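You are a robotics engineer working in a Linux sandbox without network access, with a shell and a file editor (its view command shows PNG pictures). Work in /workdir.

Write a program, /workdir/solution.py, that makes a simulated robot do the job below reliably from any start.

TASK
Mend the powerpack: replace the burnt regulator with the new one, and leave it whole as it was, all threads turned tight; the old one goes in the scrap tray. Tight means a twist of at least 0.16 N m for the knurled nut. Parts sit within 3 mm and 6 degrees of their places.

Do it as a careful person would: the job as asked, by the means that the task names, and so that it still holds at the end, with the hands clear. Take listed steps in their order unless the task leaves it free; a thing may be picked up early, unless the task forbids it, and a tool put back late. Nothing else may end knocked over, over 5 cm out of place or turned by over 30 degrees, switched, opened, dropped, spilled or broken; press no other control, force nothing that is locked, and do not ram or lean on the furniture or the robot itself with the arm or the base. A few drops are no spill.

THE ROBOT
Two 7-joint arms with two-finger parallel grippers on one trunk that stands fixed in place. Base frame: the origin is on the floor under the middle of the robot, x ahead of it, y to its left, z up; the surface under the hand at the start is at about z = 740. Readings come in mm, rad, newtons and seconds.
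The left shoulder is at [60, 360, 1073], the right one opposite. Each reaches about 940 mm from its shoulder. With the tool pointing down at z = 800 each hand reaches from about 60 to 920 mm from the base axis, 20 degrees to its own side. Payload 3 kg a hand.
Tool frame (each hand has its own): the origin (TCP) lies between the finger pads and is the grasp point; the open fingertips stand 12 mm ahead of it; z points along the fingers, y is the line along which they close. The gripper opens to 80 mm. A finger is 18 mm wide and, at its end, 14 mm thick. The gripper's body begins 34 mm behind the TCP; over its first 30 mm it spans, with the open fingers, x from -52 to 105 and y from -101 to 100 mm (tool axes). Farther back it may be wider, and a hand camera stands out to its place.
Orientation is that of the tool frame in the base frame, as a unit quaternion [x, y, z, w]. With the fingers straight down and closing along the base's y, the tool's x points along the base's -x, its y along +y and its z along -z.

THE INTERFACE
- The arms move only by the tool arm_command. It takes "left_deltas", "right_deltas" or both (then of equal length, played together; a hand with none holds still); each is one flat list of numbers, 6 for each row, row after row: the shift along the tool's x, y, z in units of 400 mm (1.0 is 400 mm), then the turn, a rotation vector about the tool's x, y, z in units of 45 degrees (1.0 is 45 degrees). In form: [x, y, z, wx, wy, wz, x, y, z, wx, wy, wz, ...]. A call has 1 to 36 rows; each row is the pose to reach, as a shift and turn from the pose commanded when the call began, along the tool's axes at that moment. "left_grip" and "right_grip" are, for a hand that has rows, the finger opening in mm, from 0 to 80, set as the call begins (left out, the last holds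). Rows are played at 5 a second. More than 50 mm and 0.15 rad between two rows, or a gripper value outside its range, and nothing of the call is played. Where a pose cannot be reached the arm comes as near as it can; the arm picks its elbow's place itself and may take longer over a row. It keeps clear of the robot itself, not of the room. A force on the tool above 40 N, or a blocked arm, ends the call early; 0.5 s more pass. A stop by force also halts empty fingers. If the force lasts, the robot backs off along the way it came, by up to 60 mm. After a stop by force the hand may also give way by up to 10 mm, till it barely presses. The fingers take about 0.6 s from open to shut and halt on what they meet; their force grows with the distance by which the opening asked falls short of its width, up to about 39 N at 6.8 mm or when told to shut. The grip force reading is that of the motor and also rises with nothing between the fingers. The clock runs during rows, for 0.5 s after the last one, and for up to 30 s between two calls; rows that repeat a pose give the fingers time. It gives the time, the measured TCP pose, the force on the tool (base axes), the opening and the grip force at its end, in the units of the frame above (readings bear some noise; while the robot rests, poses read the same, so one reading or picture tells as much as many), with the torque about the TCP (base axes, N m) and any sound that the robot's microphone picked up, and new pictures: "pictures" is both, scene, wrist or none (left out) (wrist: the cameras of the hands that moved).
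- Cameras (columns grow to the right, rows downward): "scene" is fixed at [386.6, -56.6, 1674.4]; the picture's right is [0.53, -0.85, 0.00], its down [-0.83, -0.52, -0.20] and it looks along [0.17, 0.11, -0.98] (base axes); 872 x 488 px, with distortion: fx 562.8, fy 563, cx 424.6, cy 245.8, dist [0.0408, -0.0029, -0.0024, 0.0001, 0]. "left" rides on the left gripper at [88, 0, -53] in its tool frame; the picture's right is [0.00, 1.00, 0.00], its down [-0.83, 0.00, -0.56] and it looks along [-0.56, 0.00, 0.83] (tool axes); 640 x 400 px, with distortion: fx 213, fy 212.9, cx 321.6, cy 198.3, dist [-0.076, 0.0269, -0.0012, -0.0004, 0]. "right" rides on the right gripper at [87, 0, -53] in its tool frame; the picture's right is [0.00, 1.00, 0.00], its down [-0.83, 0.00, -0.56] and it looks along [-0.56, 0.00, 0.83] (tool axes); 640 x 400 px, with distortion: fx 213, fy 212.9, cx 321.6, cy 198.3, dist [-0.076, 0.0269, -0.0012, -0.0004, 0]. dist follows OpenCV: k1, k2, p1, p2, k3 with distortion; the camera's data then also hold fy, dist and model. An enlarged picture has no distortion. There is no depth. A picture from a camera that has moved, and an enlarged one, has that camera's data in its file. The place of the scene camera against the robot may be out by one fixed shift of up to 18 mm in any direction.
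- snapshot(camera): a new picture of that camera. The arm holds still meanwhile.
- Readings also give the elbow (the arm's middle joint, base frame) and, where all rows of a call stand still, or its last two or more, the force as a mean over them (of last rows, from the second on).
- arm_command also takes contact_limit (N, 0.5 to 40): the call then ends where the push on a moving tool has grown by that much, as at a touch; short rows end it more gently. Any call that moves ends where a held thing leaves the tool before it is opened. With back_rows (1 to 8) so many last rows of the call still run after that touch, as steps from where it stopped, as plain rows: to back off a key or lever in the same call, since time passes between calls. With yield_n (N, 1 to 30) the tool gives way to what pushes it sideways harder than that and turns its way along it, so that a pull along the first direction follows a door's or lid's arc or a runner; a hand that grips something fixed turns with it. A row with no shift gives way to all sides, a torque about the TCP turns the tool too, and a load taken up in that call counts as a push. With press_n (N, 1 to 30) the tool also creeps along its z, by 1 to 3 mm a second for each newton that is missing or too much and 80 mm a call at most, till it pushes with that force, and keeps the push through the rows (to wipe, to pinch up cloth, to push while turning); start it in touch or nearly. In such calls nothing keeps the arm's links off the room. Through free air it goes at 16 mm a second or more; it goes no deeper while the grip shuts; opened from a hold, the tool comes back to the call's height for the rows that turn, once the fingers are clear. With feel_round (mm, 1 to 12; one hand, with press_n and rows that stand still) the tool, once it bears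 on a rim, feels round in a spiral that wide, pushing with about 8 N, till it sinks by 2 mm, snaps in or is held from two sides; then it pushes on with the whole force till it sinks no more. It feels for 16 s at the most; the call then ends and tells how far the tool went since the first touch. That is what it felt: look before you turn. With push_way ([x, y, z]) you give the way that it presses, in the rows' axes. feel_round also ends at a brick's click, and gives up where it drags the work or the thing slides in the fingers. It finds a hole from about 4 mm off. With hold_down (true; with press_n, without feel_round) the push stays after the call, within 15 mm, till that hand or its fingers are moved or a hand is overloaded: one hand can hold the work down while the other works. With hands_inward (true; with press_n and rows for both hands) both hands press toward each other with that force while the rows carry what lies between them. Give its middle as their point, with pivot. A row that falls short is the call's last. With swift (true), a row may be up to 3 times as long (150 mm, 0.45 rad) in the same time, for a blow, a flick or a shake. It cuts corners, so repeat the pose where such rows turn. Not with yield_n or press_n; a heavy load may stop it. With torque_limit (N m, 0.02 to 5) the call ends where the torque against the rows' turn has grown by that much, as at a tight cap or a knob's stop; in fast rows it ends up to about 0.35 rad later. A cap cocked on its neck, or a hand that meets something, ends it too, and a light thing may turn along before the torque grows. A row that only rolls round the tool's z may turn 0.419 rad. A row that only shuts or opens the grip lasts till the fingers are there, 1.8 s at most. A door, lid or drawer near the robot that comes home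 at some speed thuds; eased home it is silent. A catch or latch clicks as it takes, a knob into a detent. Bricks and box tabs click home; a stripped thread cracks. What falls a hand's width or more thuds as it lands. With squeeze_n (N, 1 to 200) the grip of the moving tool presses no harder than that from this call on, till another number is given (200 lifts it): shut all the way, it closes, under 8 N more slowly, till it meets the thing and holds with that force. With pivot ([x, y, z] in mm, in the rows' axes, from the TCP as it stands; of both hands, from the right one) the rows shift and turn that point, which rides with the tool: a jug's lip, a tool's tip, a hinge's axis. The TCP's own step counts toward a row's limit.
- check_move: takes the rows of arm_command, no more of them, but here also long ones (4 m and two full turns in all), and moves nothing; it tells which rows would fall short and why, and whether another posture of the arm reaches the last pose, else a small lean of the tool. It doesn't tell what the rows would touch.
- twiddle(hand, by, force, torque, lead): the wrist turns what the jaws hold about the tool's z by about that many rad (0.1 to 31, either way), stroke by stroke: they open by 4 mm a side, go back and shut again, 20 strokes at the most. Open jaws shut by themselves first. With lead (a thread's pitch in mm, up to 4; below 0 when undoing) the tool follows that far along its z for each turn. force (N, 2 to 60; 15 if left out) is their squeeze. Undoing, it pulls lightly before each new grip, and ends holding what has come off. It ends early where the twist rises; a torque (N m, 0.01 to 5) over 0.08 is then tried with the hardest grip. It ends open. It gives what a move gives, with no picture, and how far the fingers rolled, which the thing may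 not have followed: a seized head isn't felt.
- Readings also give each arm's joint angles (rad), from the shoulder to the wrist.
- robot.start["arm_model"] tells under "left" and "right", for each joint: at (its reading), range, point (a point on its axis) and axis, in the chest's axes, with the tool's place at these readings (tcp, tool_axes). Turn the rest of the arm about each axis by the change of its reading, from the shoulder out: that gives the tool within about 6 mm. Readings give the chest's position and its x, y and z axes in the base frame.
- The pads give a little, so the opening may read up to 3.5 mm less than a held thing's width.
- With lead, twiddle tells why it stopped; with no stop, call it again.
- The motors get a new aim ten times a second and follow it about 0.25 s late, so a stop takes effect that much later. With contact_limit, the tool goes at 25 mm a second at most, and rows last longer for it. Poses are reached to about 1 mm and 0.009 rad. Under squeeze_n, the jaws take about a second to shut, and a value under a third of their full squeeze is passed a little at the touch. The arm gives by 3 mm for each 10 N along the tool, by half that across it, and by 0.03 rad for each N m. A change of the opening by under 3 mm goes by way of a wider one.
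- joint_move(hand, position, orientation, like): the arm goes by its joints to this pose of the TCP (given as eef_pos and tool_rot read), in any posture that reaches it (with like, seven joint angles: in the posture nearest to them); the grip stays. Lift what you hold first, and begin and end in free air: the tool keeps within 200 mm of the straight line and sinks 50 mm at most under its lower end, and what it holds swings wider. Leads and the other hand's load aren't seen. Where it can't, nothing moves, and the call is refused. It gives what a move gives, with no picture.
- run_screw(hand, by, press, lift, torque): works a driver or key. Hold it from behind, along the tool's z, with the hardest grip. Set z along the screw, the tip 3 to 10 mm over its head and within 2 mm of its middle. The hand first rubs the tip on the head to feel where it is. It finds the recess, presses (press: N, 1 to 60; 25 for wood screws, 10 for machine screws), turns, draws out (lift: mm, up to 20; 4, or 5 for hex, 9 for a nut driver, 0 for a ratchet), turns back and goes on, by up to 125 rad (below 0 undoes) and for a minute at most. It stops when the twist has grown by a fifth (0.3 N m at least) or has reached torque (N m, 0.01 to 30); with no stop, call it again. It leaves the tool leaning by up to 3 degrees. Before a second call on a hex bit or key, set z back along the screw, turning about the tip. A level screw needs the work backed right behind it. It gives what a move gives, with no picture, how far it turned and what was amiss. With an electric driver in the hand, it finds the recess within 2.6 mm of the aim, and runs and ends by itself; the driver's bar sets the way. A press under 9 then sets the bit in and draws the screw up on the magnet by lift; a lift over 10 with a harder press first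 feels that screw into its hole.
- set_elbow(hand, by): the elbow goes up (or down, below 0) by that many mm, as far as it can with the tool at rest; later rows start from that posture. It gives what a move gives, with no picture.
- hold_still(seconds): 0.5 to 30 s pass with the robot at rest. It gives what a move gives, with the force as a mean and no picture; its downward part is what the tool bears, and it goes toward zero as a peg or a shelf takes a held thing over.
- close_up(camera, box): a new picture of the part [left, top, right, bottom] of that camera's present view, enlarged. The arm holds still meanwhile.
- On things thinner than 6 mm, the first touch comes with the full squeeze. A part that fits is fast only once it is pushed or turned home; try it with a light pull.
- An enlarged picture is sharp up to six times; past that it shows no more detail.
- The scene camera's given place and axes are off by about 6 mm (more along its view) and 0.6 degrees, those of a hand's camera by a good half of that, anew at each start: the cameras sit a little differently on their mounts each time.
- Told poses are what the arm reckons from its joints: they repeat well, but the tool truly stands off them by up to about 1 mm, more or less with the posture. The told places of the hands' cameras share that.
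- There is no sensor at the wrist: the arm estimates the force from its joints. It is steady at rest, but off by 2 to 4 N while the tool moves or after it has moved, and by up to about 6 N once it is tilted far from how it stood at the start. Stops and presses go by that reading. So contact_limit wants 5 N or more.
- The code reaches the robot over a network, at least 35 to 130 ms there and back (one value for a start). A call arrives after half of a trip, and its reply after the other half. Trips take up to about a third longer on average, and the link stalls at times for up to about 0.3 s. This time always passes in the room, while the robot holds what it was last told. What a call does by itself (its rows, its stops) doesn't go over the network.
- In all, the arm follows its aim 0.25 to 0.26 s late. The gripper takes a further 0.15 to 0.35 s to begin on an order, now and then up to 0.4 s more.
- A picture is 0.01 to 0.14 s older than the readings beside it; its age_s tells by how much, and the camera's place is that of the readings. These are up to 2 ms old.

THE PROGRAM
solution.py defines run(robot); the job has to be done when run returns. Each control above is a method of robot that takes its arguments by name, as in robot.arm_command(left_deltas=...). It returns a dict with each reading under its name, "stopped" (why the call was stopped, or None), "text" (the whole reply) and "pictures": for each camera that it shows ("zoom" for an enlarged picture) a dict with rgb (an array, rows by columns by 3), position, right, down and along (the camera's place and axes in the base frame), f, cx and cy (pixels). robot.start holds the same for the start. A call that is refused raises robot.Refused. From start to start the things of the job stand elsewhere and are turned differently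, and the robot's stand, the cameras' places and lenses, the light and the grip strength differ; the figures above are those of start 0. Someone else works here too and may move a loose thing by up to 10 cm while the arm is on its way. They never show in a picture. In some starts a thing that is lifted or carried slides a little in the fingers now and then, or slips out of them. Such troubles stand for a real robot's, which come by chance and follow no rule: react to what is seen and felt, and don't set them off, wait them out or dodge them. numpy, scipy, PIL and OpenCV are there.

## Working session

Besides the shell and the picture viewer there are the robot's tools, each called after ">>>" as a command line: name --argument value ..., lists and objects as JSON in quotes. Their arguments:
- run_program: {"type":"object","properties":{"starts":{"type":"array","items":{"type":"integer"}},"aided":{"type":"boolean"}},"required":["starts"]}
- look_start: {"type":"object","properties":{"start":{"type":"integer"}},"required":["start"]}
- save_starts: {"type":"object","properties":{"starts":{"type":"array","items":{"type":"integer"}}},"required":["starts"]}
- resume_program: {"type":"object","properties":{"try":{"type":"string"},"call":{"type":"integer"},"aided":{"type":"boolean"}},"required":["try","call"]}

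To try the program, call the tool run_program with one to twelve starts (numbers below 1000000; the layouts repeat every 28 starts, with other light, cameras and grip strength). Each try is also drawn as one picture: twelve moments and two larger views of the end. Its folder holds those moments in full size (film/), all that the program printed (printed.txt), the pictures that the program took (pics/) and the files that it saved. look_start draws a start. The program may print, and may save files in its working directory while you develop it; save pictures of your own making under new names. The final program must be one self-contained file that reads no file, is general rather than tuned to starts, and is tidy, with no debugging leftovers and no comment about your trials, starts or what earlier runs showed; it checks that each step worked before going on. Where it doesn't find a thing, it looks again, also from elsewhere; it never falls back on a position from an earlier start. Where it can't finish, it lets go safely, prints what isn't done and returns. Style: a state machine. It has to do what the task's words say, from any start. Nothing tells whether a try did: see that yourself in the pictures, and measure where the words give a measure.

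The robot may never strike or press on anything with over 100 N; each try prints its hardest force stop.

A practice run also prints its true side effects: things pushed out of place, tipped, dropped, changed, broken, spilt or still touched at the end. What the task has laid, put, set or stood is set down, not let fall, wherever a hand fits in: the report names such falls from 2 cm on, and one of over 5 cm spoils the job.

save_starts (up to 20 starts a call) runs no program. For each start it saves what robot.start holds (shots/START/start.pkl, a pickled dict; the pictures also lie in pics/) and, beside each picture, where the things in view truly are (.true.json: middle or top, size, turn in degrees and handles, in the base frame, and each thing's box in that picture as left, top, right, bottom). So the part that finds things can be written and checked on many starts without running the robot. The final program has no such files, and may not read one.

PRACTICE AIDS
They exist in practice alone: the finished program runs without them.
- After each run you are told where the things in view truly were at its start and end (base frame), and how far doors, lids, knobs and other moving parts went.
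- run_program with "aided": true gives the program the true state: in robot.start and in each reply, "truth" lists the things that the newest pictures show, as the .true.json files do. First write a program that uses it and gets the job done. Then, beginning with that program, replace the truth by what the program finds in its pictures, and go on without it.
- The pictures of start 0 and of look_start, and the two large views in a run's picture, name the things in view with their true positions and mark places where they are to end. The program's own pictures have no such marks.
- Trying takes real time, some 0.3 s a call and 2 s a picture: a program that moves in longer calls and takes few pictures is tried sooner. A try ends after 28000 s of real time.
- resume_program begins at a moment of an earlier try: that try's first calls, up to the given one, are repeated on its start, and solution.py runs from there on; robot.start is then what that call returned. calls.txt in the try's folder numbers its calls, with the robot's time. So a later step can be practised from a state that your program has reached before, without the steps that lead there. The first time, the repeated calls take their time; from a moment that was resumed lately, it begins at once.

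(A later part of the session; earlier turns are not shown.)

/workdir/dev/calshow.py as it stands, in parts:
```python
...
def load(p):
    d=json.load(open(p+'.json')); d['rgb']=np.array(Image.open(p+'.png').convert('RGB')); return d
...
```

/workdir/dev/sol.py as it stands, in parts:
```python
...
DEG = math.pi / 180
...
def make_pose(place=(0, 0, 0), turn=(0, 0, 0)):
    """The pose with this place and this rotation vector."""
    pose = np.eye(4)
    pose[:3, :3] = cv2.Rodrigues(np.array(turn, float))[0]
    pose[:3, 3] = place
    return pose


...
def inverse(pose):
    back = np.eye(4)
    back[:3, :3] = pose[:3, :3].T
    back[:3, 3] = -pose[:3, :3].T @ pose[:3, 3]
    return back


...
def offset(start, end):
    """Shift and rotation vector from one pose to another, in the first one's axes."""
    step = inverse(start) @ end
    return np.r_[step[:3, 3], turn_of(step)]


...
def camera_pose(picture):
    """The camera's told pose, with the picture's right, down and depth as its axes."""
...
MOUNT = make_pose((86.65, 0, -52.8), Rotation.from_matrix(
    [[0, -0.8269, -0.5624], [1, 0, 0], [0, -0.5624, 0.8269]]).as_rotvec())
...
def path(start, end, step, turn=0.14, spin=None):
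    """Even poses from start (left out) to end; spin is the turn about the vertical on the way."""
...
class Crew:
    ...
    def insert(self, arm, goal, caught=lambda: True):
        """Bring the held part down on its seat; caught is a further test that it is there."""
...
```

```bash
cd /workdir && cat dev/src/60_crew.py
```

```text
# ---------------------------------------------------------------- handling things

TRAVEL_Z = TABLE_Z + 95     # clear of all that stands on the table
HOVER = 70.0                # over a grasp, the height from which the camera has a good view
NEAR = 22.0                 # and the height at which the fingertips just clear the thing
ELBOW_ROOM = 200.0          # what the elbow is to keep off the wall
SURE = 0.5                  # the share of a thing's edges that has to match
SURER = 0.6                 # and of one that may lie any way up
FIRM, HARDEST = 25, 200     # squeezes

# How a held thing may stray in the tool's axes; the nut lies in the grooves of the pads.
IN_HAND = (6, 0.3, 6, 0.01, 0.15, 0.01)
IN_GROOVES = (0.15, 0.15, 6, 0.005, 0.02, 0.005)

# Where else a part is tried that does not go on its seat, in the base's axes.
FEELERS = ((0, 0), (-0.9, 0), (0.9, 0), (0, -0.9), (0, 0.9), (0, 0))


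class Crew:
    """Both arms at the table: they look, pick up, lay down and seat."""

    def __init__(self, robot):
        self.robot = robot
        self.arms = [Arm(robot, hand) for hand in ("left", "right")]
        self.scene = Scene(self.arms)
        self.home = None        # the pose that the pack was moved away from

    # ------------------------------------------------------------ getting about

    @staticmethod
    def must(arm, arrived, doing):
        if not arrived:
            raise Setback(f"the {arm.hand} arm stopped {doing}: {arm.reading['stopped'] or 'out of reach'}")

    @staticmethod
    def above(arm, tool):
        """The tool pose raised till hand and load clear all that is on the table."""
        return shifted(tool, UP * max(TRAVEL_Z - arm.bulk(tool)[:, 2].min(), 0))

    def hover(self, arm, tool):
        return self.above(arm, shifted(tool, UP * HOVER))

    def fly(self, arm, goal, grip=None):
        """Go up, then across, clear of the wall and within reach, to a goal in free air."""
        table, start = self.scene.table, self.above(arm, arm.aim)
        if start[2, 3] > arm.aim[2, 3] + 4:
            self.must(arm, arm.move(start, 20), "rising")
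        keep, poses = min(table.to_wall(np.vstack([arm.bulk(start), arm.bulk(goal)])).min(), 25), [arm.aim]
        reach = max(arm.posture(start)[0], arm.posture(goal)[0], WRIST_EASY)
        for pose in path(start, goal, 30, spin=arm.spin_between(start, goal)):
            pose = arm.drawn_in(self.above(arm, pose), reach)
            poses += path(poses[-1], table.off_wall(pose, arm.bulk(pose), keep), 45, 0.145)
        del poses[0]
        while poses:
            count = self.mind_elbow(arm)
            self.must(arm, arm.play(poses[:count], grip), "on its way")
            poses, grip = poses[count:], None
        self.mind_elbow(arm)

    def mind_elbow(self, arm):
        """Raise an elbow that has swung out towards the wall; gives for how many rows it is safe now."""
        if self.scene.table.to_wall(arm.elbow) < ELBOW_ROOM:
            arm.raise_elbow()
        return max(int(self.scene.table.to_wall(arm.elbow) - ELBOW_ROOM) // 12, 5)

    def park(self, arm):
        self.fly(arm, tool_down((305, 271 * arm.side, 1150), -arm.side * 150 * DEG))
        arm.raise_elbow()
        arm.parked = True

    def travel(self, arm, goal, grip=None):
        """Fly to a goal, with the other arm out of the way."""
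        for other in self.arms:
            if other is not arm and not other.parked:
                self.park(other)
        arm.parked = False
        if arm.twisted:
            self.fly(arm, self.scene.lookout(arm, 0))
            arm.untwist()
        self.fly(arm, goal, grip)

    # ------------------------------------------------------------ looking

    def overview(self):
        """The view of the scene camera."""
        picture = self.robot.snapshot(camera="scene")["pictures"]["scene"]
        return View(picture, camera_pose(picture))

    def glance(self, arm, thing, pose, doubt):
        """The fit of a thing within doubt (mm) of this pose, from an enlarged picture, or None."""
        picture = arm.zoom(carry(pose, thing.corners(doubt + 3)))
        fit = picture and match(arm.view(picture), thing, pose, doubt)
        return fit if fit and fit.share >= SURE and fit.matched >= 16 else None

    def examine(self, arm, thing, pose):
        """The fit of a fallen part near this pose, whichever way up it lies, or None."""
        picture = arm.zoom(carry(pose, thing.corners(14)))
        fit = picture and recognise(arm.view(picture), thing, pose)
        sound = fit and fit.share >= SURER and fit.matched >= 16
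        return fit if sound and room(carry(fit.pose, thing.core()), self.scene.others(thing)) > INSIDE else None

    def spot(self, views, thing):
        """Fits of a thing in the arms' present views, up to the first one that convinces."""
        scene, fits = self.scene, []
        found = [(score, guess, arm) for arm, view in views.items() for foot in scene.heights(thing)
                 for score, guess in sightings(view, thing, scene.table, foot, scene.others(thing))]
        for _, guess, arm in sorted(found, key=lambda sighting: -sighting[0])[:7]:
            if thing.twofold and thing.pose is not None and guess[:3, 0] @ thing.pose[:3, 0] < 0:
                guess = spun(guess, math.pi)
            tumbled = thing.fallen and thing.solid
            fit = self.examine(arm, thing, guess) if tumbled else self.glance(arm, thing, guess, 12)
            if fit:
                fits.append(fit)
                if fit.convincing:
                    break
        return fits

    def find(self, thing, views=None):
        """Seek a thing from where the hands are, and then from one lookout after another."""
        thing.lost = True
        lookouts = [(arm, tool) for arm in sorted(self.arms, key=lambda arm: arm.parked)
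                    for tool in (self.scene.lookout(arm, along) for along in (0, 0.55, -0.55))
                    if arm.strain(tool) < math.inf]
        fits = self.spot(views or {arm: arm.snapshot() for arm in self.arms if not arm.parked}, thing)
        for arm, tool in lookouts:
            if any(fit.convincing or not thing.fallen for fit in fits):
                break
            self.travel(arm, tool)
            fits += self.spot({arm: arm.snapshot()}, thing)
        if not fits:
            thing.fallen = bool(thing.seat) and not thing.seated
            raise Setback(f"the {thing.name} is nowhere to be seen")
        self.scene.note(thing, max(fits, key=lambda fit: (fit.convincing, fit.merit)).pose)

    def locate(self, thing):
        """Find a thing that was lost, and see from close by how a fallen one lies."""
        if thing.lost:
            self.find(thing)
        if thing.fallen:
            arm, tool = self.scene.vantage(thing)
            self.travel(arm, tool, WIDEST)
            fit = thing.solid and self.examine(arm, thing, thing.pose)
            if fit:
                thing.pose = fit.pose
            if tilt_of(thing.pose) < TOPPLED:
                self.watch(arm, thing, 3 if fit else 8)
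                self.scene.settle(thing)

    def review(self):
        """See anew where the loose things lie."""
        for thing in self.scene.others(self.scene.base):
            if not (thing.seated or thing.fallen or thing.lost):
                self.find(thing)

    def watch(self, arm, thing, doubt):
        """Bring a thing's pose up to date; where it is gone, find it and begin the step anew."""
        fit = self.glance(arm, thing, thing.pose, doubt)
        if fit is None:
            if thing in self.scene.things:
                self.find(self.scene.anchor() if thing.seated else thing)
            raise Setback(f"the {thing.name} was not where it had been seen")
        if thing is self.scene.anchor():
            height = TABLE_Z + (thing.seat[2] if thing.seat else 0)
            arm.learn_height(fit.pose[2, 3], height)
            fit.pose = at_height(fit.pose, height)
        self.scene.note(thing, fit.pose)

    def check_load(self, arm):
        """Measure how the held thing sits in the fingers; False if the picture leaves that open."""
        thing = arm.load
        if not arm.holds():
            raise Setback(f"the {thing.name} has slipped from the fingers")
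        view = arm.view(arm.zoom(carry(arm.pose @ arm.held, thing.corners(9))), load_hidden=False)
        grooved = thing is self.scene.nut
        aside, leans = ([0], [0]) if grooved else (spaced(9, 1.5), range(-18, 19, 3))
        starts = [view.tool @ make_pose(shift, (0, lean * DEG, 0))
                  for shift in box_points(aside, [0], np.arange(-6, 15, 1.5)) for lean in leans]
        fit = view.best_fit(thing.edges.moved(arm.held), view.tool, starts, IN_GROOVES if grooved else IN_HAND)
        if fit.share >= SURE:
            arm.held = inverse(view.tool) @ fit.pose @ arm.held
        return fit.share >= SURE

    # ------------------------------------------------------------ picking up and letting go

    def reach_for(self, thing, grasp):
        """Bring the open fingers round a thing."""
        arm, scene, planned = grasp.arm, self.scene, thing.pose
        self.travel(arm, self.hover(arm, grasp.tool(planned)), grasp.opening)
        if thing.seated and thing is not scene.anchor():
            self.watch(arm, scene.anchor(), 8)
        self.watch(arm, thing, 8)
        tool = grasp.tool(thing.pose)
        if planned[:3, 0] @ thing.pose[:3, 0] < 0.8 or scene.effort(arm, tool, grasp.openings, thing) == math.inf:
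            raise Setback(f"the {thing.name} lies otherwise than was planned for")
        self.must(arm, arm.move(shifted(tool, UP * NEAR), 15), "coming down")
        self.watch(arm, thing, 2)
        tool = grasp.tool(thing.pose)
        over = shifted(tool, UP * NEAR)
        self.must(arm, arm.play([over] + path(over, tool, 5), contact_limit=8), f"at the {thing.name}")

    @staticmethod
    def grip(arm, thing, width, squeeze):
        arm.set_fingers(0, squeeze_n=squeeze)
        if not -3.5 < arm.gap - width < 2:
            raise Setback(f"the fingers did not close on the {thing.name}")

    def take(self, thing, grasp):
        """Lift the thing that is between the fingers, and see that it came along."""
        arm = grasp.arm
        self.grip(arm, thing, grasp.width, HARDEST if thing is self.scene.cover else FIRM)
        arm.load, arm.held, arm.width = thing, inverse(grasp.hold), arm.gap
        down, guided = arm.aim, 6 if self.scene.on_table(thing) else thing.entry + 4
        if not arm.rise(guided, 5, contact_limit=12, free=False) and arm.holds():
            arm.load = None
            arm.move(down, 5, contact_limit=20, free=False)
            raise Setback(f"the {thing.name} does not come free")
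        thing.seated = thing.fallen = False
        self.must(arm, arm.move(self.above(arm, arm.aim), 20), f"lifting the {thing.name}")
        self.check_load(arm)

    def fetch(self, thing, spots, suits):
        """Take up a thing by a grasp that suits one of its spots; gives the arm and that spot."""
        scene = self.scene
        for _ in range(3):
            plan = scene.plan(thing, spots(thing), suits)
            arm, goal = plan.grasp.arm, plan.goal
            if spots == scene.seat_spots and not plan.relay and not thing.fallen:
                # The pack is measured now, by the same hand, while that is still empty.
                stood = scene.base.pose
                self.travel(arm, self.hover(arm, goal @ plan.grasp.hold), plan.grasp.opening)
                self.watch(arm, scene.anchor(), 8)
                goal = scene.base.pose @ inverse(stood) @ goal
            self.reach_for(thing, plan.grasp)
            self.take(thing, plan.grasp)
            if not plan.relay:
                return arm, goal
            self.lay(arm, goal)
        raise Setback(f"no grasp suits the {thing.name}")

    def release(self, arm):
        """Open the fingers and draw the hand up and off."""
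        if arm.shut:
            arm.set_fingers(round(arm.gap + 9))
        arm.load = None
        self.must(arm, arm.rise(NEAR, 8, contact_limit=10), "leaving")
        self.must(arm, arm.move(self.above(arm, shifted(arm.aim, UP * (HOVER - NEAR))), 25), "leaving")

    def let_go(self):
        """Leave both hands empty and clear of the table; what they hold is set down."""
        for arm in self.arms:
            thing = arm.load
            if thing:
                thing.pose = arm.pose @ arm.held
                if arm.holds():
                    self.lay(arm, self.scene.resting_place(arm, self.scene.table_spots(thing)))
                else:
                    arm.load, thing.lost, thing.fallen = None, True, True
                    arm.set_fingers(round(arm.gap + 9))
            if self.above(arm, arm.aim)[2, 3] > arm.aim[2, 3] + 4:
                self.release(arm)

    # ------------------------------------------------------------ putting down

    def descend(self, arm, goal, height):
        """Bring the held thing down to that height over its goal, and measure it again."""
        tool = goal @ inverse(arm.held)
        over = at_height(tool, arm.aim[2, 3])
        poses = path(arm.aim, over, 10) + path(over, shifted(tool, UP * height), 5)
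        self.must(arm, arm.play(poses, contact_limit=8), f"lowering the {arm.load.name}")
        self.check_load(arm)

    @staticmethod
    def touch_down(arm, goal, height, push):
        """From that height, let the held thing down till it bears; gives how far over its goal it is."""
        tool = goal @ inverse(arm.held)
        over = shifted(tool, UP * height)
        arm.play(path(arm.aim, over, 5) + path(over, shifted(tool, UP * -3.5), 1.5), contact_limit=push, free=False)
        if not arm.holds():
            raise Setback(f"the {arm.load.name} has slipped from the fingers")
        arm.aim = arm.pose
        return arm.pose[2, 3] - tool[2, 3]

    def set_down(self, arm, goal):
        """Bring the held thing to a goal on the table or in the tray, and let go once it bears."""
        thing = arm.load
        self.travel(arm, self.above(arm, goal @ inverse(arm.held)))
        self.check_load(arm)
        self.scene.tried.append(replace(thing, pose=goal))
        self.descend(arm, goal, 6)
        if self.touch_down(arm, goal, 6, 6) > 4:
            raise Setback(f"something is in the way of the {thing.name}")
        self.scene.tried.clear()
        thing.pose = levelled(goal, carry(goal, thing.underside())[:, 2].min())
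        self.release(arm)

    def lay(self, arm, goal):
        """Set the held thing down, and see that it stays there."""
        thing = arm.load
        self.set_down(arm, goal)
        self.watch(arm, thing, 8)

    def insert(self, arm, goal, caught=lambda: True):
        """Bring the held part down on its seat; caught is a further test that it is there."""
        thing, anchor = arm.load, self.scene.anchor()
        self.travel(arm, self.hover(arm, goal @ inverse(arm.held)))
        known = self.check_load(arm) or thing.round
        if not known or carry(arm.held, (thing.handle[0], 0, thing.size[2]))[2] > 7:
            raise Setback(f"the {thing.name} does not sit well enough in the fingers")
        if thing is not self.scene.cover:
            seen = self.glance(arm, anchor, anchor.pose, 3)
            if seen is None or apart(seen.pose, anchor.pose) > 4:
                raise Setback("the pack has been moved")
        clear = thing.entry + 4
        self.descend(arm, goal, clear)
        for feeler in FEELERS:
            aside = self.scene.base.pose[:3, :2] @ feeler
            height = self.touch_down(arm, shifted(goal, aside), clear, 9)
            self.check_load(arm)
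            if height < 2 and tilt_of(arm.pose @ arm.held) < 3 * DEG and caught():
                return
            self.must(arm, arm.rise(clear - height, 5, free=False), f"lifting the {thing.name}")
            self.check_load(arm)
        raise Setback(f"the {thing.name} does not go on its seat")

    # ------------------------------------------------------------ making things handy

    def move_pack(self, goal, within):
        """Carry the pack just off the table, till it stands that near the goal."""
        scene, grip, anchor = self.scene, self.scene.grip_of_pack(), self.scene.anchor()
        while np.linalg.norm(offset(scene.base.pose, goal) * (1, 1, 0, 0, 0, 40)) > within:
            grasp = scene.pack_grasp(goal)
            arm = grasp.arm
            self.reach_for(grip, grasp)
            self.grip(arm, grip, grasp.width, HARDEST)
            if self.home is None:
                self.home = scene.base.pose
            start, end = arm.aim, goal @ inverse(scene.base.pose) @ arm.aim
            self.must(arm, arm.rise(12, 2, free=False), "lifting the pack")
            arm.play(path(arm.aim, shifted(end, UP * 12), 4, 0.03), free=False)
            arm.rise(start[2, 3] - 5 - arm.aim[2, 3], 1.5, contact_limit=10, free=False)
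            scene.note(anchor, levelled(arm.pose @ inverse(start) @ anchor.pose, anchor.pose[2, 3]))
            self.release(arm)
            self.watch(arm, anchor, 8)
            within += 1.5

    def clear_way(self, part):
        """Where no hand gets at a loose part, move cover and pack off it; tells whether that was needed."""
        scene, cover = self.scene, self.scene.cover
        if part.seated or part is cover or scene.takes(part):
            return False
        if cover.seated or room(carry(part.pose, part.corners()), [cover]) < 90:
            clearing = replace(part, size=(190, 190, 60))
            self.lay(*self.fetch(cover, lambda thing: scene.table_spots(thing, [clearing]), is_upright))
        if not scene.takes(part):
            self.move_pack(scene.place_off(part), 6)
        return True

    def make_ready(self, thing):
        """Locate a part and make it fit to be taken; a toppled one is tipped from face to face."""
        scene = self.scene
        for _ in range(6):
            self.locate(thing)
            if tilt_of(thing.pose) < TOPPLED:
                if self.clear_way(thing):
                    self.lay(*self.fetch(thing, scene.table_spots, lambda grasp: True))
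                return
            if not thing.solid:
                break
            lying, top = thing.as_it_lies()
            scene.settle(lying)
            self.clear_way(lying)
            thing.lost = True
            plan = scene.tipping(lying, top)
            self.reach_for(lying, plan.grasp)
            self.take(lying, plan.grasp)
            self.set_down(plan.grasp.arm, plan.goal)
        raise Setback(f"the {thing.name} does not come upright")
```

```bash
cd /workdir && cat dev/src/70_job.py
```

```text
# ---------------------------------------------------------------- the job

TIGHT = 0.3             # N m: the twist to which the nut is turned, well over what counts as tight
LEAST_TIGHT = 0.2       # and what will do where the fingers slip before that
LAST_NIP = 15 * DEG     # a further turn, which makes up for the doubt in the twist's reading
NEARLY_OFF = 4.5        # turns undone, from which on the nut is tried with a pull
MOST_SETBACKS = 9       # in any one state


class State(Enum):
    """The steps of the job, in their order."""
    SURVEY = "find the table and the things on it"
    MAKE_ROOM = "draw the pack off the wall if the hands need the room"
    UNDO_NUT = "undo the nut and lay it aside"
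    LIFT_COVER = "lay the cover aside"
    LIFT_SINK = "lay the heat sink aside"
    SCRAP_OLD = "put the burnt regulator in the scrap tray"
    FIT_NEW = "seat the new regulator"
    FIT_SINK = "seat the heat sink"
    FIT_COVER = "seat the cover"
    START_NUT = "start the nut on its thread"
    TIGHTEN_NUT = "turn the nut tight"
    PUT_BACK = "put the pack back where it stood"
    WITHDRAW = "take the hands clear"
    DONE = "nothing"

    def onward(self):
        """This state and those after it."""
        states = list(State)
        return states[states.index(self):]


class Job(Crew):
    """One method for each state; it ends well or raises a Setback."""

    def survey(self):
        scene = self.scene
        unsure = [arm for arm in self.arms if not arm.calibrate()]
        views = {arm: arm.snapshot() for arm in self.arms}
        scene.table = Table.find(views.values()) or Table.find([self.overview()])
        if scene.table is None:
            raise Setback("the table is not in sight")
        for arm in unsure:
            self.travel(arm, scene.lookout(arm, 0))
            arm.calibrate()
        for thing in (scene.cover, scene.new, scene.tray):
            self.find(thing, None if any(arm.parked for arm in self.arms) else views)

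    def make_room(self):
        goal = self.scene.roomier_place(self.scene.base.pose if self.home is None else self.home)
        if goal is not None:
            self.move_pack(goal, 6)

    def undo_nut(self):
        scene, nut = self.scene, self.scene.nut
        self.make_ready(nut)
        if not nut.seated:
            self.lay_aside(nut, scene.nut_spots)
            return
        arm, sweep = self.reach_for_nut(undoing=True)
        # One that has only slipped on to its stud comes off without a turn.
        angle = 0 if scene.undone > NEARLY_OFF else sweep
        while True:
            self.stroke(arm, -angle, HARDEST if scene.undone < 0.3 else FIRM, 0.4)
            if scene.undone > NEARLY_OFF and self.nut_is_free(arm):
                break
            if scene.undone > 3 * THREAD_TURNS:
                raise Setback("the nut does not come off")
            self.swing_back(arm, angle)
            angle = sweep
        scene.undone = THREAD_TURNS
        hold = tool_down((0, 0, nut.handle[1]), 0)
        nut.pose = arm.aim @ inverse(hold)
        self.take(nut, Grasp(arm, hold, arm.gap))
        self.lay(arm, scene.resting_place(arm, scene.nut_spots(nut)))

    def lift_cover(self):
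        self.lay_aside(self.scene.cover, self.scene.table_spots)

    def lift_sink(self):
        self.lay_aside(self.scene.sink, self.scene.table_spots)

    def scrap_old(self):
        scene, old, tray = self.scene, self.scene.old, self.scene.tray
        self.locate(tray)
        self.locate(old)
        # One that has slipped into the tray is set down anew only where that is easy.
        easy = tilt_of(old.pose) < TOPPLED and any(grasp.cost < BRUSH_COST for grasp in scene.takes(old))
        if easy or not scene.in_tray(old):
            self.make_ready(old)
            arm, goal = self.fetch(old, scene.tray_spots, lambda grasp: True)
            goal = inverse(tray.pose) @ goal
            self.travel(arm, self.above(arm, tray.pose @ goal @ inverse(arm.held)))
            self.watch(arm, tray, 12)
            self.lay(arm, tray.pose @ goal)
            self.watch(arm, tray, 4)
        if not scene.in_tray(old):
            raise Setback("the burnt regulator is not in the tray")
        scene.things.remove(old)

    def fit_new(self):
        self.fit(self.scene.new)

    def fit_sink(self):
        self.fit(self.scene.sink)

    def fit_cover(self):
        self.fit(self.scene.cover)

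    def start_nut(self):
        scene, nut = self.scene, self.scene.nut
        self.make_ready(nut)
        if nut.seated:
            # It has slipped on to its stud, and may sit cocked there.
            self.undo_nut()
        self.fit(scene.cover)       # in case it had to come off for the hand to get at the nut
        scene.undone = THREAD_TURNS
        strokes = self.strokes()
        arm, goal = self.fetch(nut, scene.seat_spots, lambda grasp: grasp.arm is strokes.arm and not grasp.lean)
        sweep = strokes.last - strokes.first

        def takes_thread():
            arm.roll(sweep, 0.14, press_n=4, free=False)
            if arm.holds() and not self.nut_is_free(arm):
                return True
            arm.roll(-sweep, free=False)
            return False

        self.insert(arm, spun(goal, strokes.last - yaw_of(goal @ inverse(arm.held))), takes_thread)
        nut.seated, scene.undone = True, THREAD_TURNS - sweep / math.tau
        self.release(arm)

    def tighten_nut(self):
        scene = self.scene
        arm, sweep = self.reach_for_nut(undoing=False)
        while scene.undone > 0:
            turned = self.stroke(arm, min(sweep, math.tau * scene.undone + 0.1), FIRM, 0.3, 0.25)
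            self.swing_back(arm, -turned)
            if turned < 0.1:
                break
        self.twist_home(arm, sweep)

    def put_back(self):
        if self.home is not None:
            self.move_pack(self.home, 1.5)
            if self.scene.strokes().arm:
                self.twist_home(*self.reach_for_nut(undoing=False))

    def withdraw(self):
        for arm in self.arms:
            if self.scene.table and not arm.parked:
                self.park(arm)

    def left_to_do(self, state):
        """The steps from this one on, less those that are not needed."""
        needless = {State.PUT_BACK: self.home is None, State.WITHDRAW: all(arm.parked for arm in self.arms)}
        return [step.value for step in state.onward()[:-1] if not needless.get(step)]

    # ------------------------------------------------------------ what the states share

    def lay_aside(self, part, spots):
        self.make_ready(part)
        if not self.scene.on_table(part):
            self.lay(*self.fetch(part, spots, is_upright))

    def fit(self, part):
        scene = self.scene
        self.make_ready(part)
        if part.seated:
            return
        arm, goal = self.fetch(part, scene.seat_spots, is_upright)
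        self.insert(arm, goal)
        part.pose, part.fallen = goal, True
        self.release(arm)
        self.watch(arm, part, 3)
        scene.settle(part)
        if not part.seated:
            raise Setback(f"the {part.name} is not on its seat")

    # ------------------------------------------------------------ the nut on its stud

    def strokes(self):
        strokes = self.scene.strokes()
        if strokes.arm is None:
            raise Setback("no hand can turn the nut where the pack stands")
        return strokes

    def reach_for_nut(self, undoing):
        """Bring the open fingers round the nut, ready for a stroke; gives the arm and its sweep."""
        nut, strokes = self.scene.nut, self.strokes()
        nut.pose = self.scene.seat_of(nut)
        hold = tool_down((0, 0, nut.handle[1]), (strokes.first if undoing else strokes.last) - yaw_of(nut.pose))
        self.reach_for(nut, Grasp(strokes.arm, hold, nut.handle[3]))
        return strokes.arm, strokes.last - strokes.first

    def stroke(self, arm, angle, squeeze, turn, torque=None):
        """Grip the nut and turn it in rows of that turn, up to the torque; gives how far it went."""
        self.grip(arm, self.scene.nut, self.scene.nut.handle[3], squeeze)
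        before = arm.aim
        arm.roll(angle, turn, free=False, **({"torque_limit": torque} if torque else {}))
        turned = offset(before, arm.aim)[5]
        self.scene.undone -= turned / math.tau
        return turned

    def swing_back(self, arm, angle):
        """Open the fingers, turn them back round the nut and follow it along its thread."""
        scene, nut = self.scene, self.scene.nut
        arm.set_fingers(NUT_OPENING)
        self.must(arm, arm.roll(angle), "turning back")
        place = (*nut.pose[:2, 3], scene.seat_of(nut)[2, 3] + nut.handle[1])
        self.must(arm, arm.move(tool_down(place, yaw_of(arm.aim))), "at the nut")

    @staticmethod
    def nut_is_free(arm):
        """Pull lightly at the gripped nut, and once more if it gives; a free one stays raised."""
        down, before = arm.aim, arm.pose[2, 3]
        for least in (0.35, 1.8):
            arm.rise(2.2, free=False)
            if arm.pose[2, 3] - before < least:
                arm.move(down, free=False)
                return False
        return True

    def twist_home(self, arm, sweep):
        """Turn the nut slowly with the hardest grip, till three times running the twist rises to tight."""
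        sweep, twist, stops = min(sweep, 60 * DEG), TIGHT, 0
        for _ in range(20):
            turned = self.stroke(arm, sweep, HARDEST, 0.04, twist)
            stops = stops + 1 if "torque" in (arm.reading["stopped"] or "") else 0
            self.swing_back(arm, -turned)
            if stops == 3:
                self.swing_back(arm, -self.stroke(arm, LAST_NIP, HARDEST, 0.04, twist + 0.15))
                self.scene.undone = 0
                self.release(arm)
                return
            if not stops and self.scene.undone < -0.25:
                twist = max(twist - 0.04, LEAST_TIGHT)
        raise Setback("the nut does not get tight")


def run(robot):
    job, state, setbacks = Job(robot), State.SURVEY, 0
    while state is not State.DONE and setbacks <= MOST_SETBACKS + 2:
        try:
            if setbacks:
                job.let_go()
            if setbacks >= MOST_SETBACKS:
                job.withdraw()
                break
            if setbacks >= 2:
                job.review()
            getattr(job, state.name.lower())()
            state, setbacks = state.onward()[1], 0
        except (Setback, robot.Refused) as setback:
            print(f"Setback while trying to {state.value}: {setback}.")
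            setbacks += 1
    if state is State.DONE:
        print("The powerpack is mended.")
    else:
        print("Not done:", "; ".join(job.left_to_do(state)) + ".")
```

```bash
cd /workdir && cat > /tmp/told.py <<'E'
import pickle,sys,glob
sys.path.insert(0,'/workdir/dev')
import numpy as np
np.set_printoptions(suppress=True,linewidth=200)
from sol import *
for d in sorted(glob.glob('shots/*'),key=lambda d:int(d.split('/')[1])):
    s=pickle.load(open(d+'/start.pkl','rb'))
    out=[]
    for h in('left','right'):
        turn=Rotation.from_quat(s[h+'_tool_rot']).as_rotvec()
        P=make_pose(s[h+'_eef_pos'],turn)
        M=inverse(P)@camera_pose(s['pictures'][h])
        out.append(np.r_[(M[:3,3]-MOUNT[:3,3]).round(2), (offset(MOUNT,M)[3:]/DEG).round(2)])
    print(d,*out)
E
python3 /tmp/told.py; ls; ls -d tries/* 2>/dev/null | tail -20
```

```text
shots/0 [ 1.45  0.08  1.2  -0.07  0.01  0.04] [-0.05  0.74 -0.23 -0.11  0.01  0.04]
shots/1 [ 0.05 -0.1   0.3  -0.02  0.01  0.07] [-0.45 -0.13  0.    0.05 -0.07  0.04]
shots/2 [-0.05 -0.1   0.1  -0.03  0.05  0.02] [ 0.25  0.2   0.   -0.01  0.01  0.04]
shots/3 [-0.05  0.    0.3  -0.03 -0.13 -0.01] [ 0.15 -0.5  -0.   -0.08 -0.07 -0.06]
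shots/4 [ 0.15 -0.2   0.    0.04  0.06 -0.02] [ 0.35  0.19 -0.2   0.03  0.09  0.01]
shots/5 [-0.05  0.17  0.1  -0.08 -0.06 -0.04] [-0.14  0.37 -0.23 -0.11 -0.05 -0.02]
shots/6 [-0.45 -0.07  0.1   0.03  0.05 -0.04] [ 0.35  0.1  -0.2  -0.01 -0.01 -0.03]
shots/7 [-0.05  0.    0.2   0.05  0.05 -0.06] [ 0.35 -0.27 -0.3   0.    0.09 -0.06]
shots/8 [-0.15 -0.1   0.1   0.1  -0.05 -0.04] [-0.95  0.4   1.2   0.1  -0.08 -0.03]
shots/9 [ 0.25 -0.1  -0.   -0.01  0.03 -0.1 ] [ 0.25  0.1  -0.3   0.01  0.01 -0.07]
shots/10 [-0.05  0.   -0.3   0.05  0.01  0.07] [-0.45  0.1  -0.2   0.08  0.01  0.1 ]
shots/11 [-0.15  0.13  0.5   0.02  0.02  0.01] [ 0.45 -0.3  -0.   -0.02 -0.    0.05]
shots/12 [0.06 0.17 0.07 0.01 0.03 0.06] [-0.24  0.1  -0.13  0.01  0.07  0.02]
shots/13 [ 0.15 -0.03  0.6   0.05  0.1   0.14] [-0.15  0.47 -0.1   0.03  0.09  0.11]
shots/14 [-0.05  0.    0.1   0.08 -0.09  0.13] [-0.35 -0.1  -0.3   0.03 -0.09  0.12]
shots/15 [-0.05  0.4   0.2  -0.03  0.01  0.01] [ 0.15  0.3  -0.2   0.01  0.02 -0.01]
shots/16 [ 0.24 -0.18  0.03  0.01  0.09 -0.06] [ 0.05  0.07 -0.   -0.03  0.01 -0.1 ]
shots/17 [-0.35 -0.03 -0.2   0.06 -0.02  0.04] [-0.05  0.3  -0.3  -0.02  0.03 -0.04]
shots/18 [ 0.05 -0.1   0.4   0.03 -0.04 -0.12] [ 0.25  0.4  -0.3   0.01 -0.03 -0.11]
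shots/19 [-0.05 -0.1   0.4   0.01 -0.06 -0.08] [ 0.05 -0.1  -0.3   0.   -0.04 -0.02]
shots/20 [ 0.05 -0.1  -0.1   0.12  0.09 -0.05] [-0.04  0.41 -0.13  0.07  0.02 -0.11]
shots/21 [-0.15  0.27  0.    0.   -0.01  0.09] [-0.15  0.4  -0.3  -0.03  0.01  0.07]
shots/22 [-0.25  0.27 -0.1   0.08 -0.01  0.05] [-0.45 -0.6  -0.4   0.07  0.07 -0.02]
shots/23 [-0.05  0.07  0.5  -0.02 -0.08  0.01] [ 0.25 -0.3  -0.1  -0.06  0.02 -0.05]
shots/24 [-0.15  0.1   0.1  -0.02 -0.06  0.05] [ 0.16  0.7  -0.23 -0.05 -0.05  0.05]
shots/25 [-0.05  0.    0.2   0.01 -0.03  0.04] [ 0.15  0.57 -0.3  -0.05 -0.07  0.03]
shots/26 [ 0.04  0.2   0.03  0.02 -0.06 -0.02] [-0.05  0.17 -0.    0.   -0.02  0.01]
shots/27 [ 0.15 -0.1  -0.1   0.11  0.05 -0.01] [ 0.14  0.12 -0.27  0.12  0.09 -0.04]
shots/138 [-0.15 -0.06  0.    0.01  0.05  0.02] [-0.25  0.3  -0.5  -0.02  0.03 -0.05]
shots/199 [-0.25  0.22  0.33 -0.    0.11 -0.02] [-0.35  0.3  -0.   -0.06  0.04 -0.06]
shots/226 [-1.85 -0.3   3.4  -0.05  0.01 -0.06] [ 0.15 -0.3  -0.4  -0.06 -0.   -0.05]
shots/233 [-0.05 -0.1   0.1  -0.   -0.01 -0.02] [-0.04  0.27 -0.43 -0.04 -0.02  0.04]
shots/900 [ 0.04  0.2  -0.07  0.04 -0.   -0.04] [-0.15 -0.3   0.23  0.04 -0.    0.02]
shots/901 [-0.25 -0.3   0.5   0.05  0.04 -0.02] [ 0.15 -0.2  -0.2   0.05  0.05 -0.04]
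shots/902 [-0.25  0.17 -0.    0.01 -0.08  0.03] [-0.15  0.37 -0.2  -0.04 -0.08  0.01]
shots/903 [ 0.15 -0.4  -0.3  -0.1  -0.02  0.08] [ 0.45  0.17 -0.2  -0.13 -0.05  0.18]
shots/904 [0.25 0.27 0.3  0.05 0.   0.03] [-0.35  0.6  -0.1   0.08 -0.01 -0.06]
shots/905 [-0.24 -0.13  0.07  0.    0.09  0.04] [-0.45  0.1  -0.4   0.02  0.11 -0.02]
shots/906 [-0.16  0.1   0.13  0.09 -0.1  -0.02] [-0.55  0.17 -0.2   0.07 -0.11  0.01]
shots/907 [-0.15 -0.05  0.3   0.02  0.03 -0.08] [ 0.25 -0.33  0.   -0.01  0.04 -0.09]
shots/908 [ 0.05  0.47  0.   -0.03 -0.04  0.11] [-0.05  0.   -0.3  -0.01  0.01  0.01]
shots/909 [-0.05 -0.1   0.2  -0.04 -0.08 -0.02] [-0.15  0.1  -0.4  -0.01 -0.04 -0.04]
shots/910 [ 0.05 -0.23  0.    0.04  0.    0.06] [ 0.55 -0.1  -0.1  -0.   -0.01 -0.02]
shots/911 [-0.05  0.    0.3  -0.12 -0.06 -0.08] [ 0.15  0.2   0.1  -0.07 -0.02 -0.08]
shots/912 [-0.04 -0.03  0.37  0.   -0.   -0.04] [ 0.35 -0.13 -0.1   0.04 -0.01  0.02]
shots/913 [-0.05  0.1   0.3   0.    0.02 -0.07] [-0.15  0.4   0.2  -0.01  0.02 -0.09]
shots/914 [-0.25 -0.2   0.2  -0.08  0.05  0.01] [-0.15  0.44 -0.3  -0.1   0.07 -0.  ]
shots/915 [ 0.05  0.17  0.6  -0.02 -0.01  0.03] [ 0.25 -0.3  -0.2  -0.06  0.06 -0.03]
shots/916 [-0.15  0.13  0.    0.01  0.09 -0.04] [ 0.15  0.5  -0.2   0.05  0.04 -0.01]
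shots/917 [-0.06  0.27  0.03 -0.07 -0.07  0.08] [-0.15  0.47 -0.3  -0.07 -0.08  0.08]
shots/918 [-0.25 -0.3   0.4  -0.09 -0.04  0.01] [-0.55 -0.3  -0.2  -0.03  0.02 -0.01]
shots/919 [0.15 0.08 0.2  0.07 0.   0.03] [ 0.24 -0.2  -0.07  0.09  0.06 -0.04]
dev
pics
runs
shots
solution.py
start0
view
```

```bash
cd /workdir && cat dev/hook.py dev/nutlog.py dev/zstat.py dev/sum.py | head -220
```

```text
# ================================================================ dev hook
import time as _time, pickle as _pickle, traceback as _tb
_log = None
_truth = {}
_now = dict(clock=0.0, n=0, job=None)
_NAMES = {"cover": "powerpack cover"}
def _say(*a):
    _log.write("%6.1f #%d " % (_now["clock"], _now["n"]) + " ".join(str(x) for x in a) + "\n"); _log.flush()
def _r(v, n=1): return "[" + " ".join("%.*f" % (n, x) for x in np.ravel(v)) + "]"
def _true(thing):
    t = _truth.get(_NAMES.get(thing.name, thing.name))
    if t is None or "centre" not in t: return None
    return flat_pose(*t["centre"][:2], t["foot_top_z"][0], t["yaw"] * DEG), t["tilt"]
def _err(thing, pose):
    if _now["job"] and thing not in _now["job"].scene.things and pose is not None and thing.name in _truth:
        return "MID %s tilt %.1f/%s" % (_r(carry(pose, thing.middle) - _truth[thing.name]["centre"]), tilt_of(pose) / DEG, _truth[thing.name]["tilt"])
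    t = _true(thing)
    if t is None or pose is None: return ""
    return "ERR %s yaw %.1f tilt %.1f/%s" % (_r(pose[:3, 3] - t[0][:3, 3]), 0 if thing.round else wrap(yaw_of(pose) - yaw_of(t[0])) / DEG, tilt_of(pose) / DEG, t[1])
class _Robot:
    def __init__(s, robot): s._r = robot; s.start = robot.start; s.Refused = robot.Refused
    def __getattr__(s, name):
        def call(**kw):
            try: r = getattr(s._r, name)(**kw)
            except s.Refused as e:
                _say("REFUSED", name, e); raise
            _now["n"] += 1; _now["clock"] = r.get("clock", _now["clock"])
            t = r.get("truth")
            if t is not None:
                for x in (t["things"] if isinstance(t, dict) else t):
                    o = _truth.get(x["name"])
                    if o and "centre" in x and np.linalg.norm(np.subtract(o["centre"], x["centre"])) > 6 and "MAKE_ROOM" != _now.get("state") != "PUT_BACK" and not any(a.load and _NAMES.get(a.load.name, a.load.name) == x["name"] for a in _now["job"].arms):
                        _say("   TRUTH moved", x["name"], o["centre"], o["yaw"], "->", x["centre"], x["yaw"], x["tilt"])
                    _truth[x["name"]] = x
            if name in ("close_up", "snapshot"):
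                _now["pic"] = list(r["pictures"].values())[0]
            elif name == "arm_command":
                h = "left" if "left_deltas" in kw else "right"
                q = Rotation.from_quat(r[h + "_tool_rot"]).as_matrix(); tab = _now["job"].scene.table
                extra = [x for x in r["text"].split("\n") if x and not x.startswith(("left", "right", "chest", "clock", "stopped", "truth"))]
                _say(" ", h[0], len(kw[h + "_deltas"]) // 6, {k: v for k, v in kw.items() if "deltas" not in k}, _r(r[h + "_eef_pos"]), "yaw %.0f" % (math.atan2(q[1, 0], q[0, 0]) / DEG),
                     "F", _r(r[h + "_wrist_force"]), "Tz %.2f" % r[h + "_ft_torque"][2], "gap", r[h + "_finger_gap"], r[h + "_gripper_force"], "J" + _r(r[h + "_joint angles"]), "E" + _r(r[h + "_elbow"], 0),
                     "ELBOW %.0f" % tab.to_wall(np.array(r[h + "_elbow"])) if tab and tab.to_wall(np.array(r[h + "_elbow"])) < 165 else "",
                     "STOP " + r["stopped"][:90] if r["stopped"] else "", str(extra)[:200] if extra else "")
            else: _say(" ", name.upper(), kw["hand"], _r(r[kw["hand"] + "_eef_pos"]), "J" + _r(r[kw["hand"] + "_joint angles"]), "E" + _r(r[kw["hand"] + "_elbow"], 0), r["stopped"] or "", [x for x in r["text"].split("\n") if x and not x.startswith(("left", "right", "chest", "clock", "stopped", "truth"))])
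            return r
        return call
def _wrap(cls, name, before=None, after=None):
    f = getattr(cls, name)
    def g(self, *a, **k):
        if before: before(self, *a, **k)
        r = f(self, *a, **k)
        if after: after(r, self, *a, **k)
        return r
    setattr(cls, name, g)
def _bf(r, self, *a, **k): _now["fit"] = r
_match = match
def match(*a, **k):
    _now["fit"] = _match(*a, **k); return _now["fit"]
_wrap(View, "best_fit", after=_bf)
def _keep(tag, **k):
    _pickle.dump(dict(pic=_now["pic"], truth=dict(_truth), **k), open("%s_%03d.pkl" % (tag, _now["n"]), "wb"))
def _gl(r, self, arm, thing, pose, doubt, *a, **k):
    f = _now["fit"]
    _say("glance", thing.name, "share %.2f/%d" % (f.share, f.shown), "NONE" if r is None else "", "m%.0f" % f.merit, "step", _r(f.pose[:3, 3] - pose[:3, 3]), "%.1f" % (wrap(yaw_of(f.pose) - yaw_of(pose)) / DEG), _err(thing, f.pose), "load" if arm.load else "",
         "REL " + _r(offset(self.scene.seat_of(thing), f.pose) * [1, 1, 1, 57, 57, 57], 2) if thing.seat and self.scene.base.pose is not None and np.linalg.norm(offset(self.scene.seat_of(thing), f.pose)[:3]) < 5 and thing is not self.scene.anchor() else "")
    if f.share < 0.62 or thing.name == "heat sink": _keep("gl", thing=thing.name, pose=pose, mount=arm.mount, gap=arm.gap, doubt=doubt)
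_wrap(Crew, "glance", after=_gl)
_check = Crew.check_load
def _cl(self, arm):
    h = arm.held
    try: return _check(self, arm)
    finally:
        f = _now["fit"]; o = offset(inverse(h), inverse(arm.held))
        _say("load", arm.load.name, "share %.2f/%d" % (f.share, f.shown), "step", _r(arm.held[:3, 3] - h[:3, 3]), _r(o[3:] / DEG), _err(arm.load, arm.pose @ arm.held))
        if f.share < 0.62: _keep("ld", thing=arm.load.name, held=h, mount=arm.mount, gap=arm.gap)
Crew.check_load = _cl
_td = Crew.touch_down
def _td2(arm, goal, *a):
    r = _td(arm, goal, *a); _say("lower", arm.load.name, "height %.1f" % r, "off", _r(offset(goal, arm.pose @ arm.held) * [1, 1, 1, 57, 57, 57])); return r
Crew.touch_down = staticmethod(_td2)
_wrap(Crew, "spot", after=lambda r, s, views, thing: _say("spot", thing.name, *["%.2f/%.0f%s" % (f.share, f.merit, _r(f.pose[:3, 3], 0)) for f in r], _err(thing, r[-1].pose) if r else "NOTHING"))
_wrap(Arm, "calibrate", after=lambda r, s: _say("calibrate", s.hand, r, "share %.2f" % _now["fit"].share, _r(offset(MOUNT, s.mount)[:3], 2)))
_wrap(Scene, "plan", after=lambda p, s, thing, *a: _say("plan", thing.name, p.grasp.arm.hand, "turn %.0f lean %.0f skew %.0f" % (yaw_of(p.grasp.hold) / DEG, p.grasp.lean / DEG, p.grasp.skew / DEG), "cost %.0f" % p.cost, "RELAY" if p.relay else "", _r(p.goal[:3, 3], 0)))
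def _ex(r, self, arm, thing, pose):
    t = _truth.get(thing.name)
    _say("examine", thing.name, None if r is None else "share %.2f/%d merit %.0f tilt %.0f at %s" % (r.share, r.shown, r.merit, tilt_of(r.pose) / DEG, _r(carry(r.pose, thing.middle))), "TRUE %s %s" % (t["tilt"], t["centre"]) if t else "")
    if r is None or not t or abs(tilt_of(r.pose) / DEG - t["tilt"]) > 12: _keep("ex", thing=thing.name, pose=pose, mount=arm.mount, gap=arm.gap)
_wrap(Crew, "examine", after=_ex)
_wrap(Scene, "tipping", after=lambda p, s, thing, top: _say("TIP", thing.name, _r(thing.size), p.grasp.arm.hand, "turn %.0f lean %.0f by %.0f left %.0f cost %.0f" % (yaw_of(p.grasp.hold) / DEG, p.grasp.lean / DEG, tilt_of(p.goal) / DEG, math.acos(np.clip(p.goal[2, :3] @ top, -1, 1)) / DEG, p.cost), _r(p.goal[:3, 3], 0)))
_wrap(Scene, "roomier_place", after=lambda p, s, h: _say("roomier", None if p is None else _r(offset(h, p) * [1, 1, 1, 57, 57, 57], 0)))
for _s in State:
    if _s is not State.DONE: _wrap(Job, _s.name.lower(), before=lambda self, _s=_s: _now.update(state=_s.name) or _say("=====", _s.name, "turns %.2f" % self.scene.undone, "real %.0f" % (_time.time() - _now["t0"])))
_wrap(Job, "__init__", after=lambda r, self, robot: _now.update(job=self))
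_Setback_init = Setback.__init__
def _si(self, *a):
    _say("!!!!! SETBACK", *a); _Setback_init(self, *a)
Setback.__init__ = _si
_run = run
def run(robot):
    global _log
    _log = open("log.txt", "w"); _now["t0"] = _time.time()
    for x in (lambda t: t["things"] if isinstance(t, dict) else t)(robot.start.get("truth") or []): _truth[x["name"]] = x
    try: _run(_Robot(robot))
    except Exception:
        _say(_tb.format_exc()); raise
    _say("END real %.0f" % (_time.time() - _now["t0"]))


def _nl(r, self, arm, *a, **k):
    t, b = _truth.get("knurled nut", {}), _truth.get("powerpack base", {})
    _say("STROKE %.0f undone %.2f nut" % (r / DEG, self.scene.undone), t.get("centre"), t.get("yaw"), t.get("tilt"), "base", b.get("centre"), b.get("yaw"))
_wrap(Job, "stroke", after=_nl)
import re,glob,sys,numpy as np
rows=[]
for f in sorted(glob.glob('/workdir/runs/0[34]*_start*/log.txt')):
    t=open(f).read().split('\n'); hand=None; z={'l':[],'r':[]}; nut=[]; sb=0; low=0; state=''; calls={}
    for l in t:
        m=re.match(r'\s*[\d.]+ #(\d+)\s+([lr]) \d+ ',l)
        if m: hand=m.group(2)
        m=re.search(r'#(\d+) ===== (\w+)',l)
        if m: state=m.group(2); calls.setdefault(state,int(m.group(1)))
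        m=re.search(r'load (new regulator|cover|heat sink|burnt regulator) share (\S+)/.*ERR \[(\S+) (\S+) (\S+)\] yaw \S+ tilt \S+/[01]$',l)
        if m and float(m.group(2))>.7: z[hand].append(float(m.group(5)))
        m=re.search(r'glance knurled nut share (\S+)/.*ERR \[(\S+) (\S+) (\S+)\]',l)
        if m and state=='UNDO_NUT' and 'NONE' not in l and 'REL' in l: nut.append(np.hypot(float(m.group(2)),float(m.group(3))))
        if 'not where it had been seen' in l: sb+=1
    if 'LIFT_COVER' in calls and 'UNDO_NUT' in calls:
        rows.append((f.split('/')[-2],*[np.median(z[h]) if z[h] else np.nan for h in 'lr'],nut[-1] if nut else np.nan,sb,calls['LIFT_COVER']-calls['UNDO_NUT']))
for r in sorted(rows,key=lambda r:np.nanmean(r[1:3])): print('%-18s zl %5.1f zr %5.1f nutERR %.1f notseen %d undo calls %d'%r)
import sys,glob,re
for d in sys.argv[1:]:
    try: L=open(d+'/log.txt').read().split('\n')
    except FileNotFoundError: print(d,'no log'); continue
    print('###',d.split('/')[-1],L[-2][:60]); st=''; el=999; sh={}
    for l in L:
        if '=====' in l: st=l.split()[3]
        m=re.search(r'ELBOW (-?\d+)',l)
        if m: el=min(el,int(m.group(1)))
        show=False
        if any(k in l for k in('SETBACK','TRUTH','REFUSED','Traceback','Error','leant','JOINT_MOVE','crack')): show=True
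        if 'roomier [' in l or 'RELAY' in l or ('calibrate' in l and 'True share 1.00' not in l and 'True share 0.9' not in l): show=True
        if 'STOP' in l and "'contact_limit': 6" not in l and "'contact_limit': 9" not in l and not(" 12 {'contact_limit': 10" in l) and 'torque grew' not in l: show=True
        m=re.search(r'lower (.*) height (-?[\d.]+)',l)
        if m and abs(float(m.group(2)))>1.2 and not(m.group(1)=='knurled nut' and 5.3<float(m.group(2))<6.9): show=True
        m=re.search(r'(glance|load) .* share ([\d.]+)/(\d+)',l)
        if m and (float(m.group(2))<0.65 or int(m.group(3))<25): show=True
        m=re.search(r'(glance|load) .*ERR \[(\S+) (\S+) (\S+)\] yaw (\S+) tilt (\S+)/',l)
        if m and float(m.group(6))<1.5 and (max(abs(float(m.group(2))),abs(float(m.group(3))))>2.6 or abs(float(m.group(4)))>2.2 or abs(float(m.group(5)))>1.5): show=True
        m=re.search(r'load .* step \[(\S+) (\S+) (\S+)\] \[\S+ (\S+)',l)
        if m and 'glance' not in l and (abs(float(m.group(3)))>6 or abs(float(m.group(4)))>6): show=True
        if show and ('SURVEY' in st or 'scrap tray' in l) and 'glance' in l and 'NONE' not in l: show=False
        if show: print('  ',st[:10],re.sub(r"'(left|right)_grip'","g",' '.join(l.split()[1:])).replace("'contact_limit'","cl").replace('stopped in row','row')[:210])
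    print('   elbow',el,'set_elbow',sum('SET_ELBOW' in l for l in L))
```

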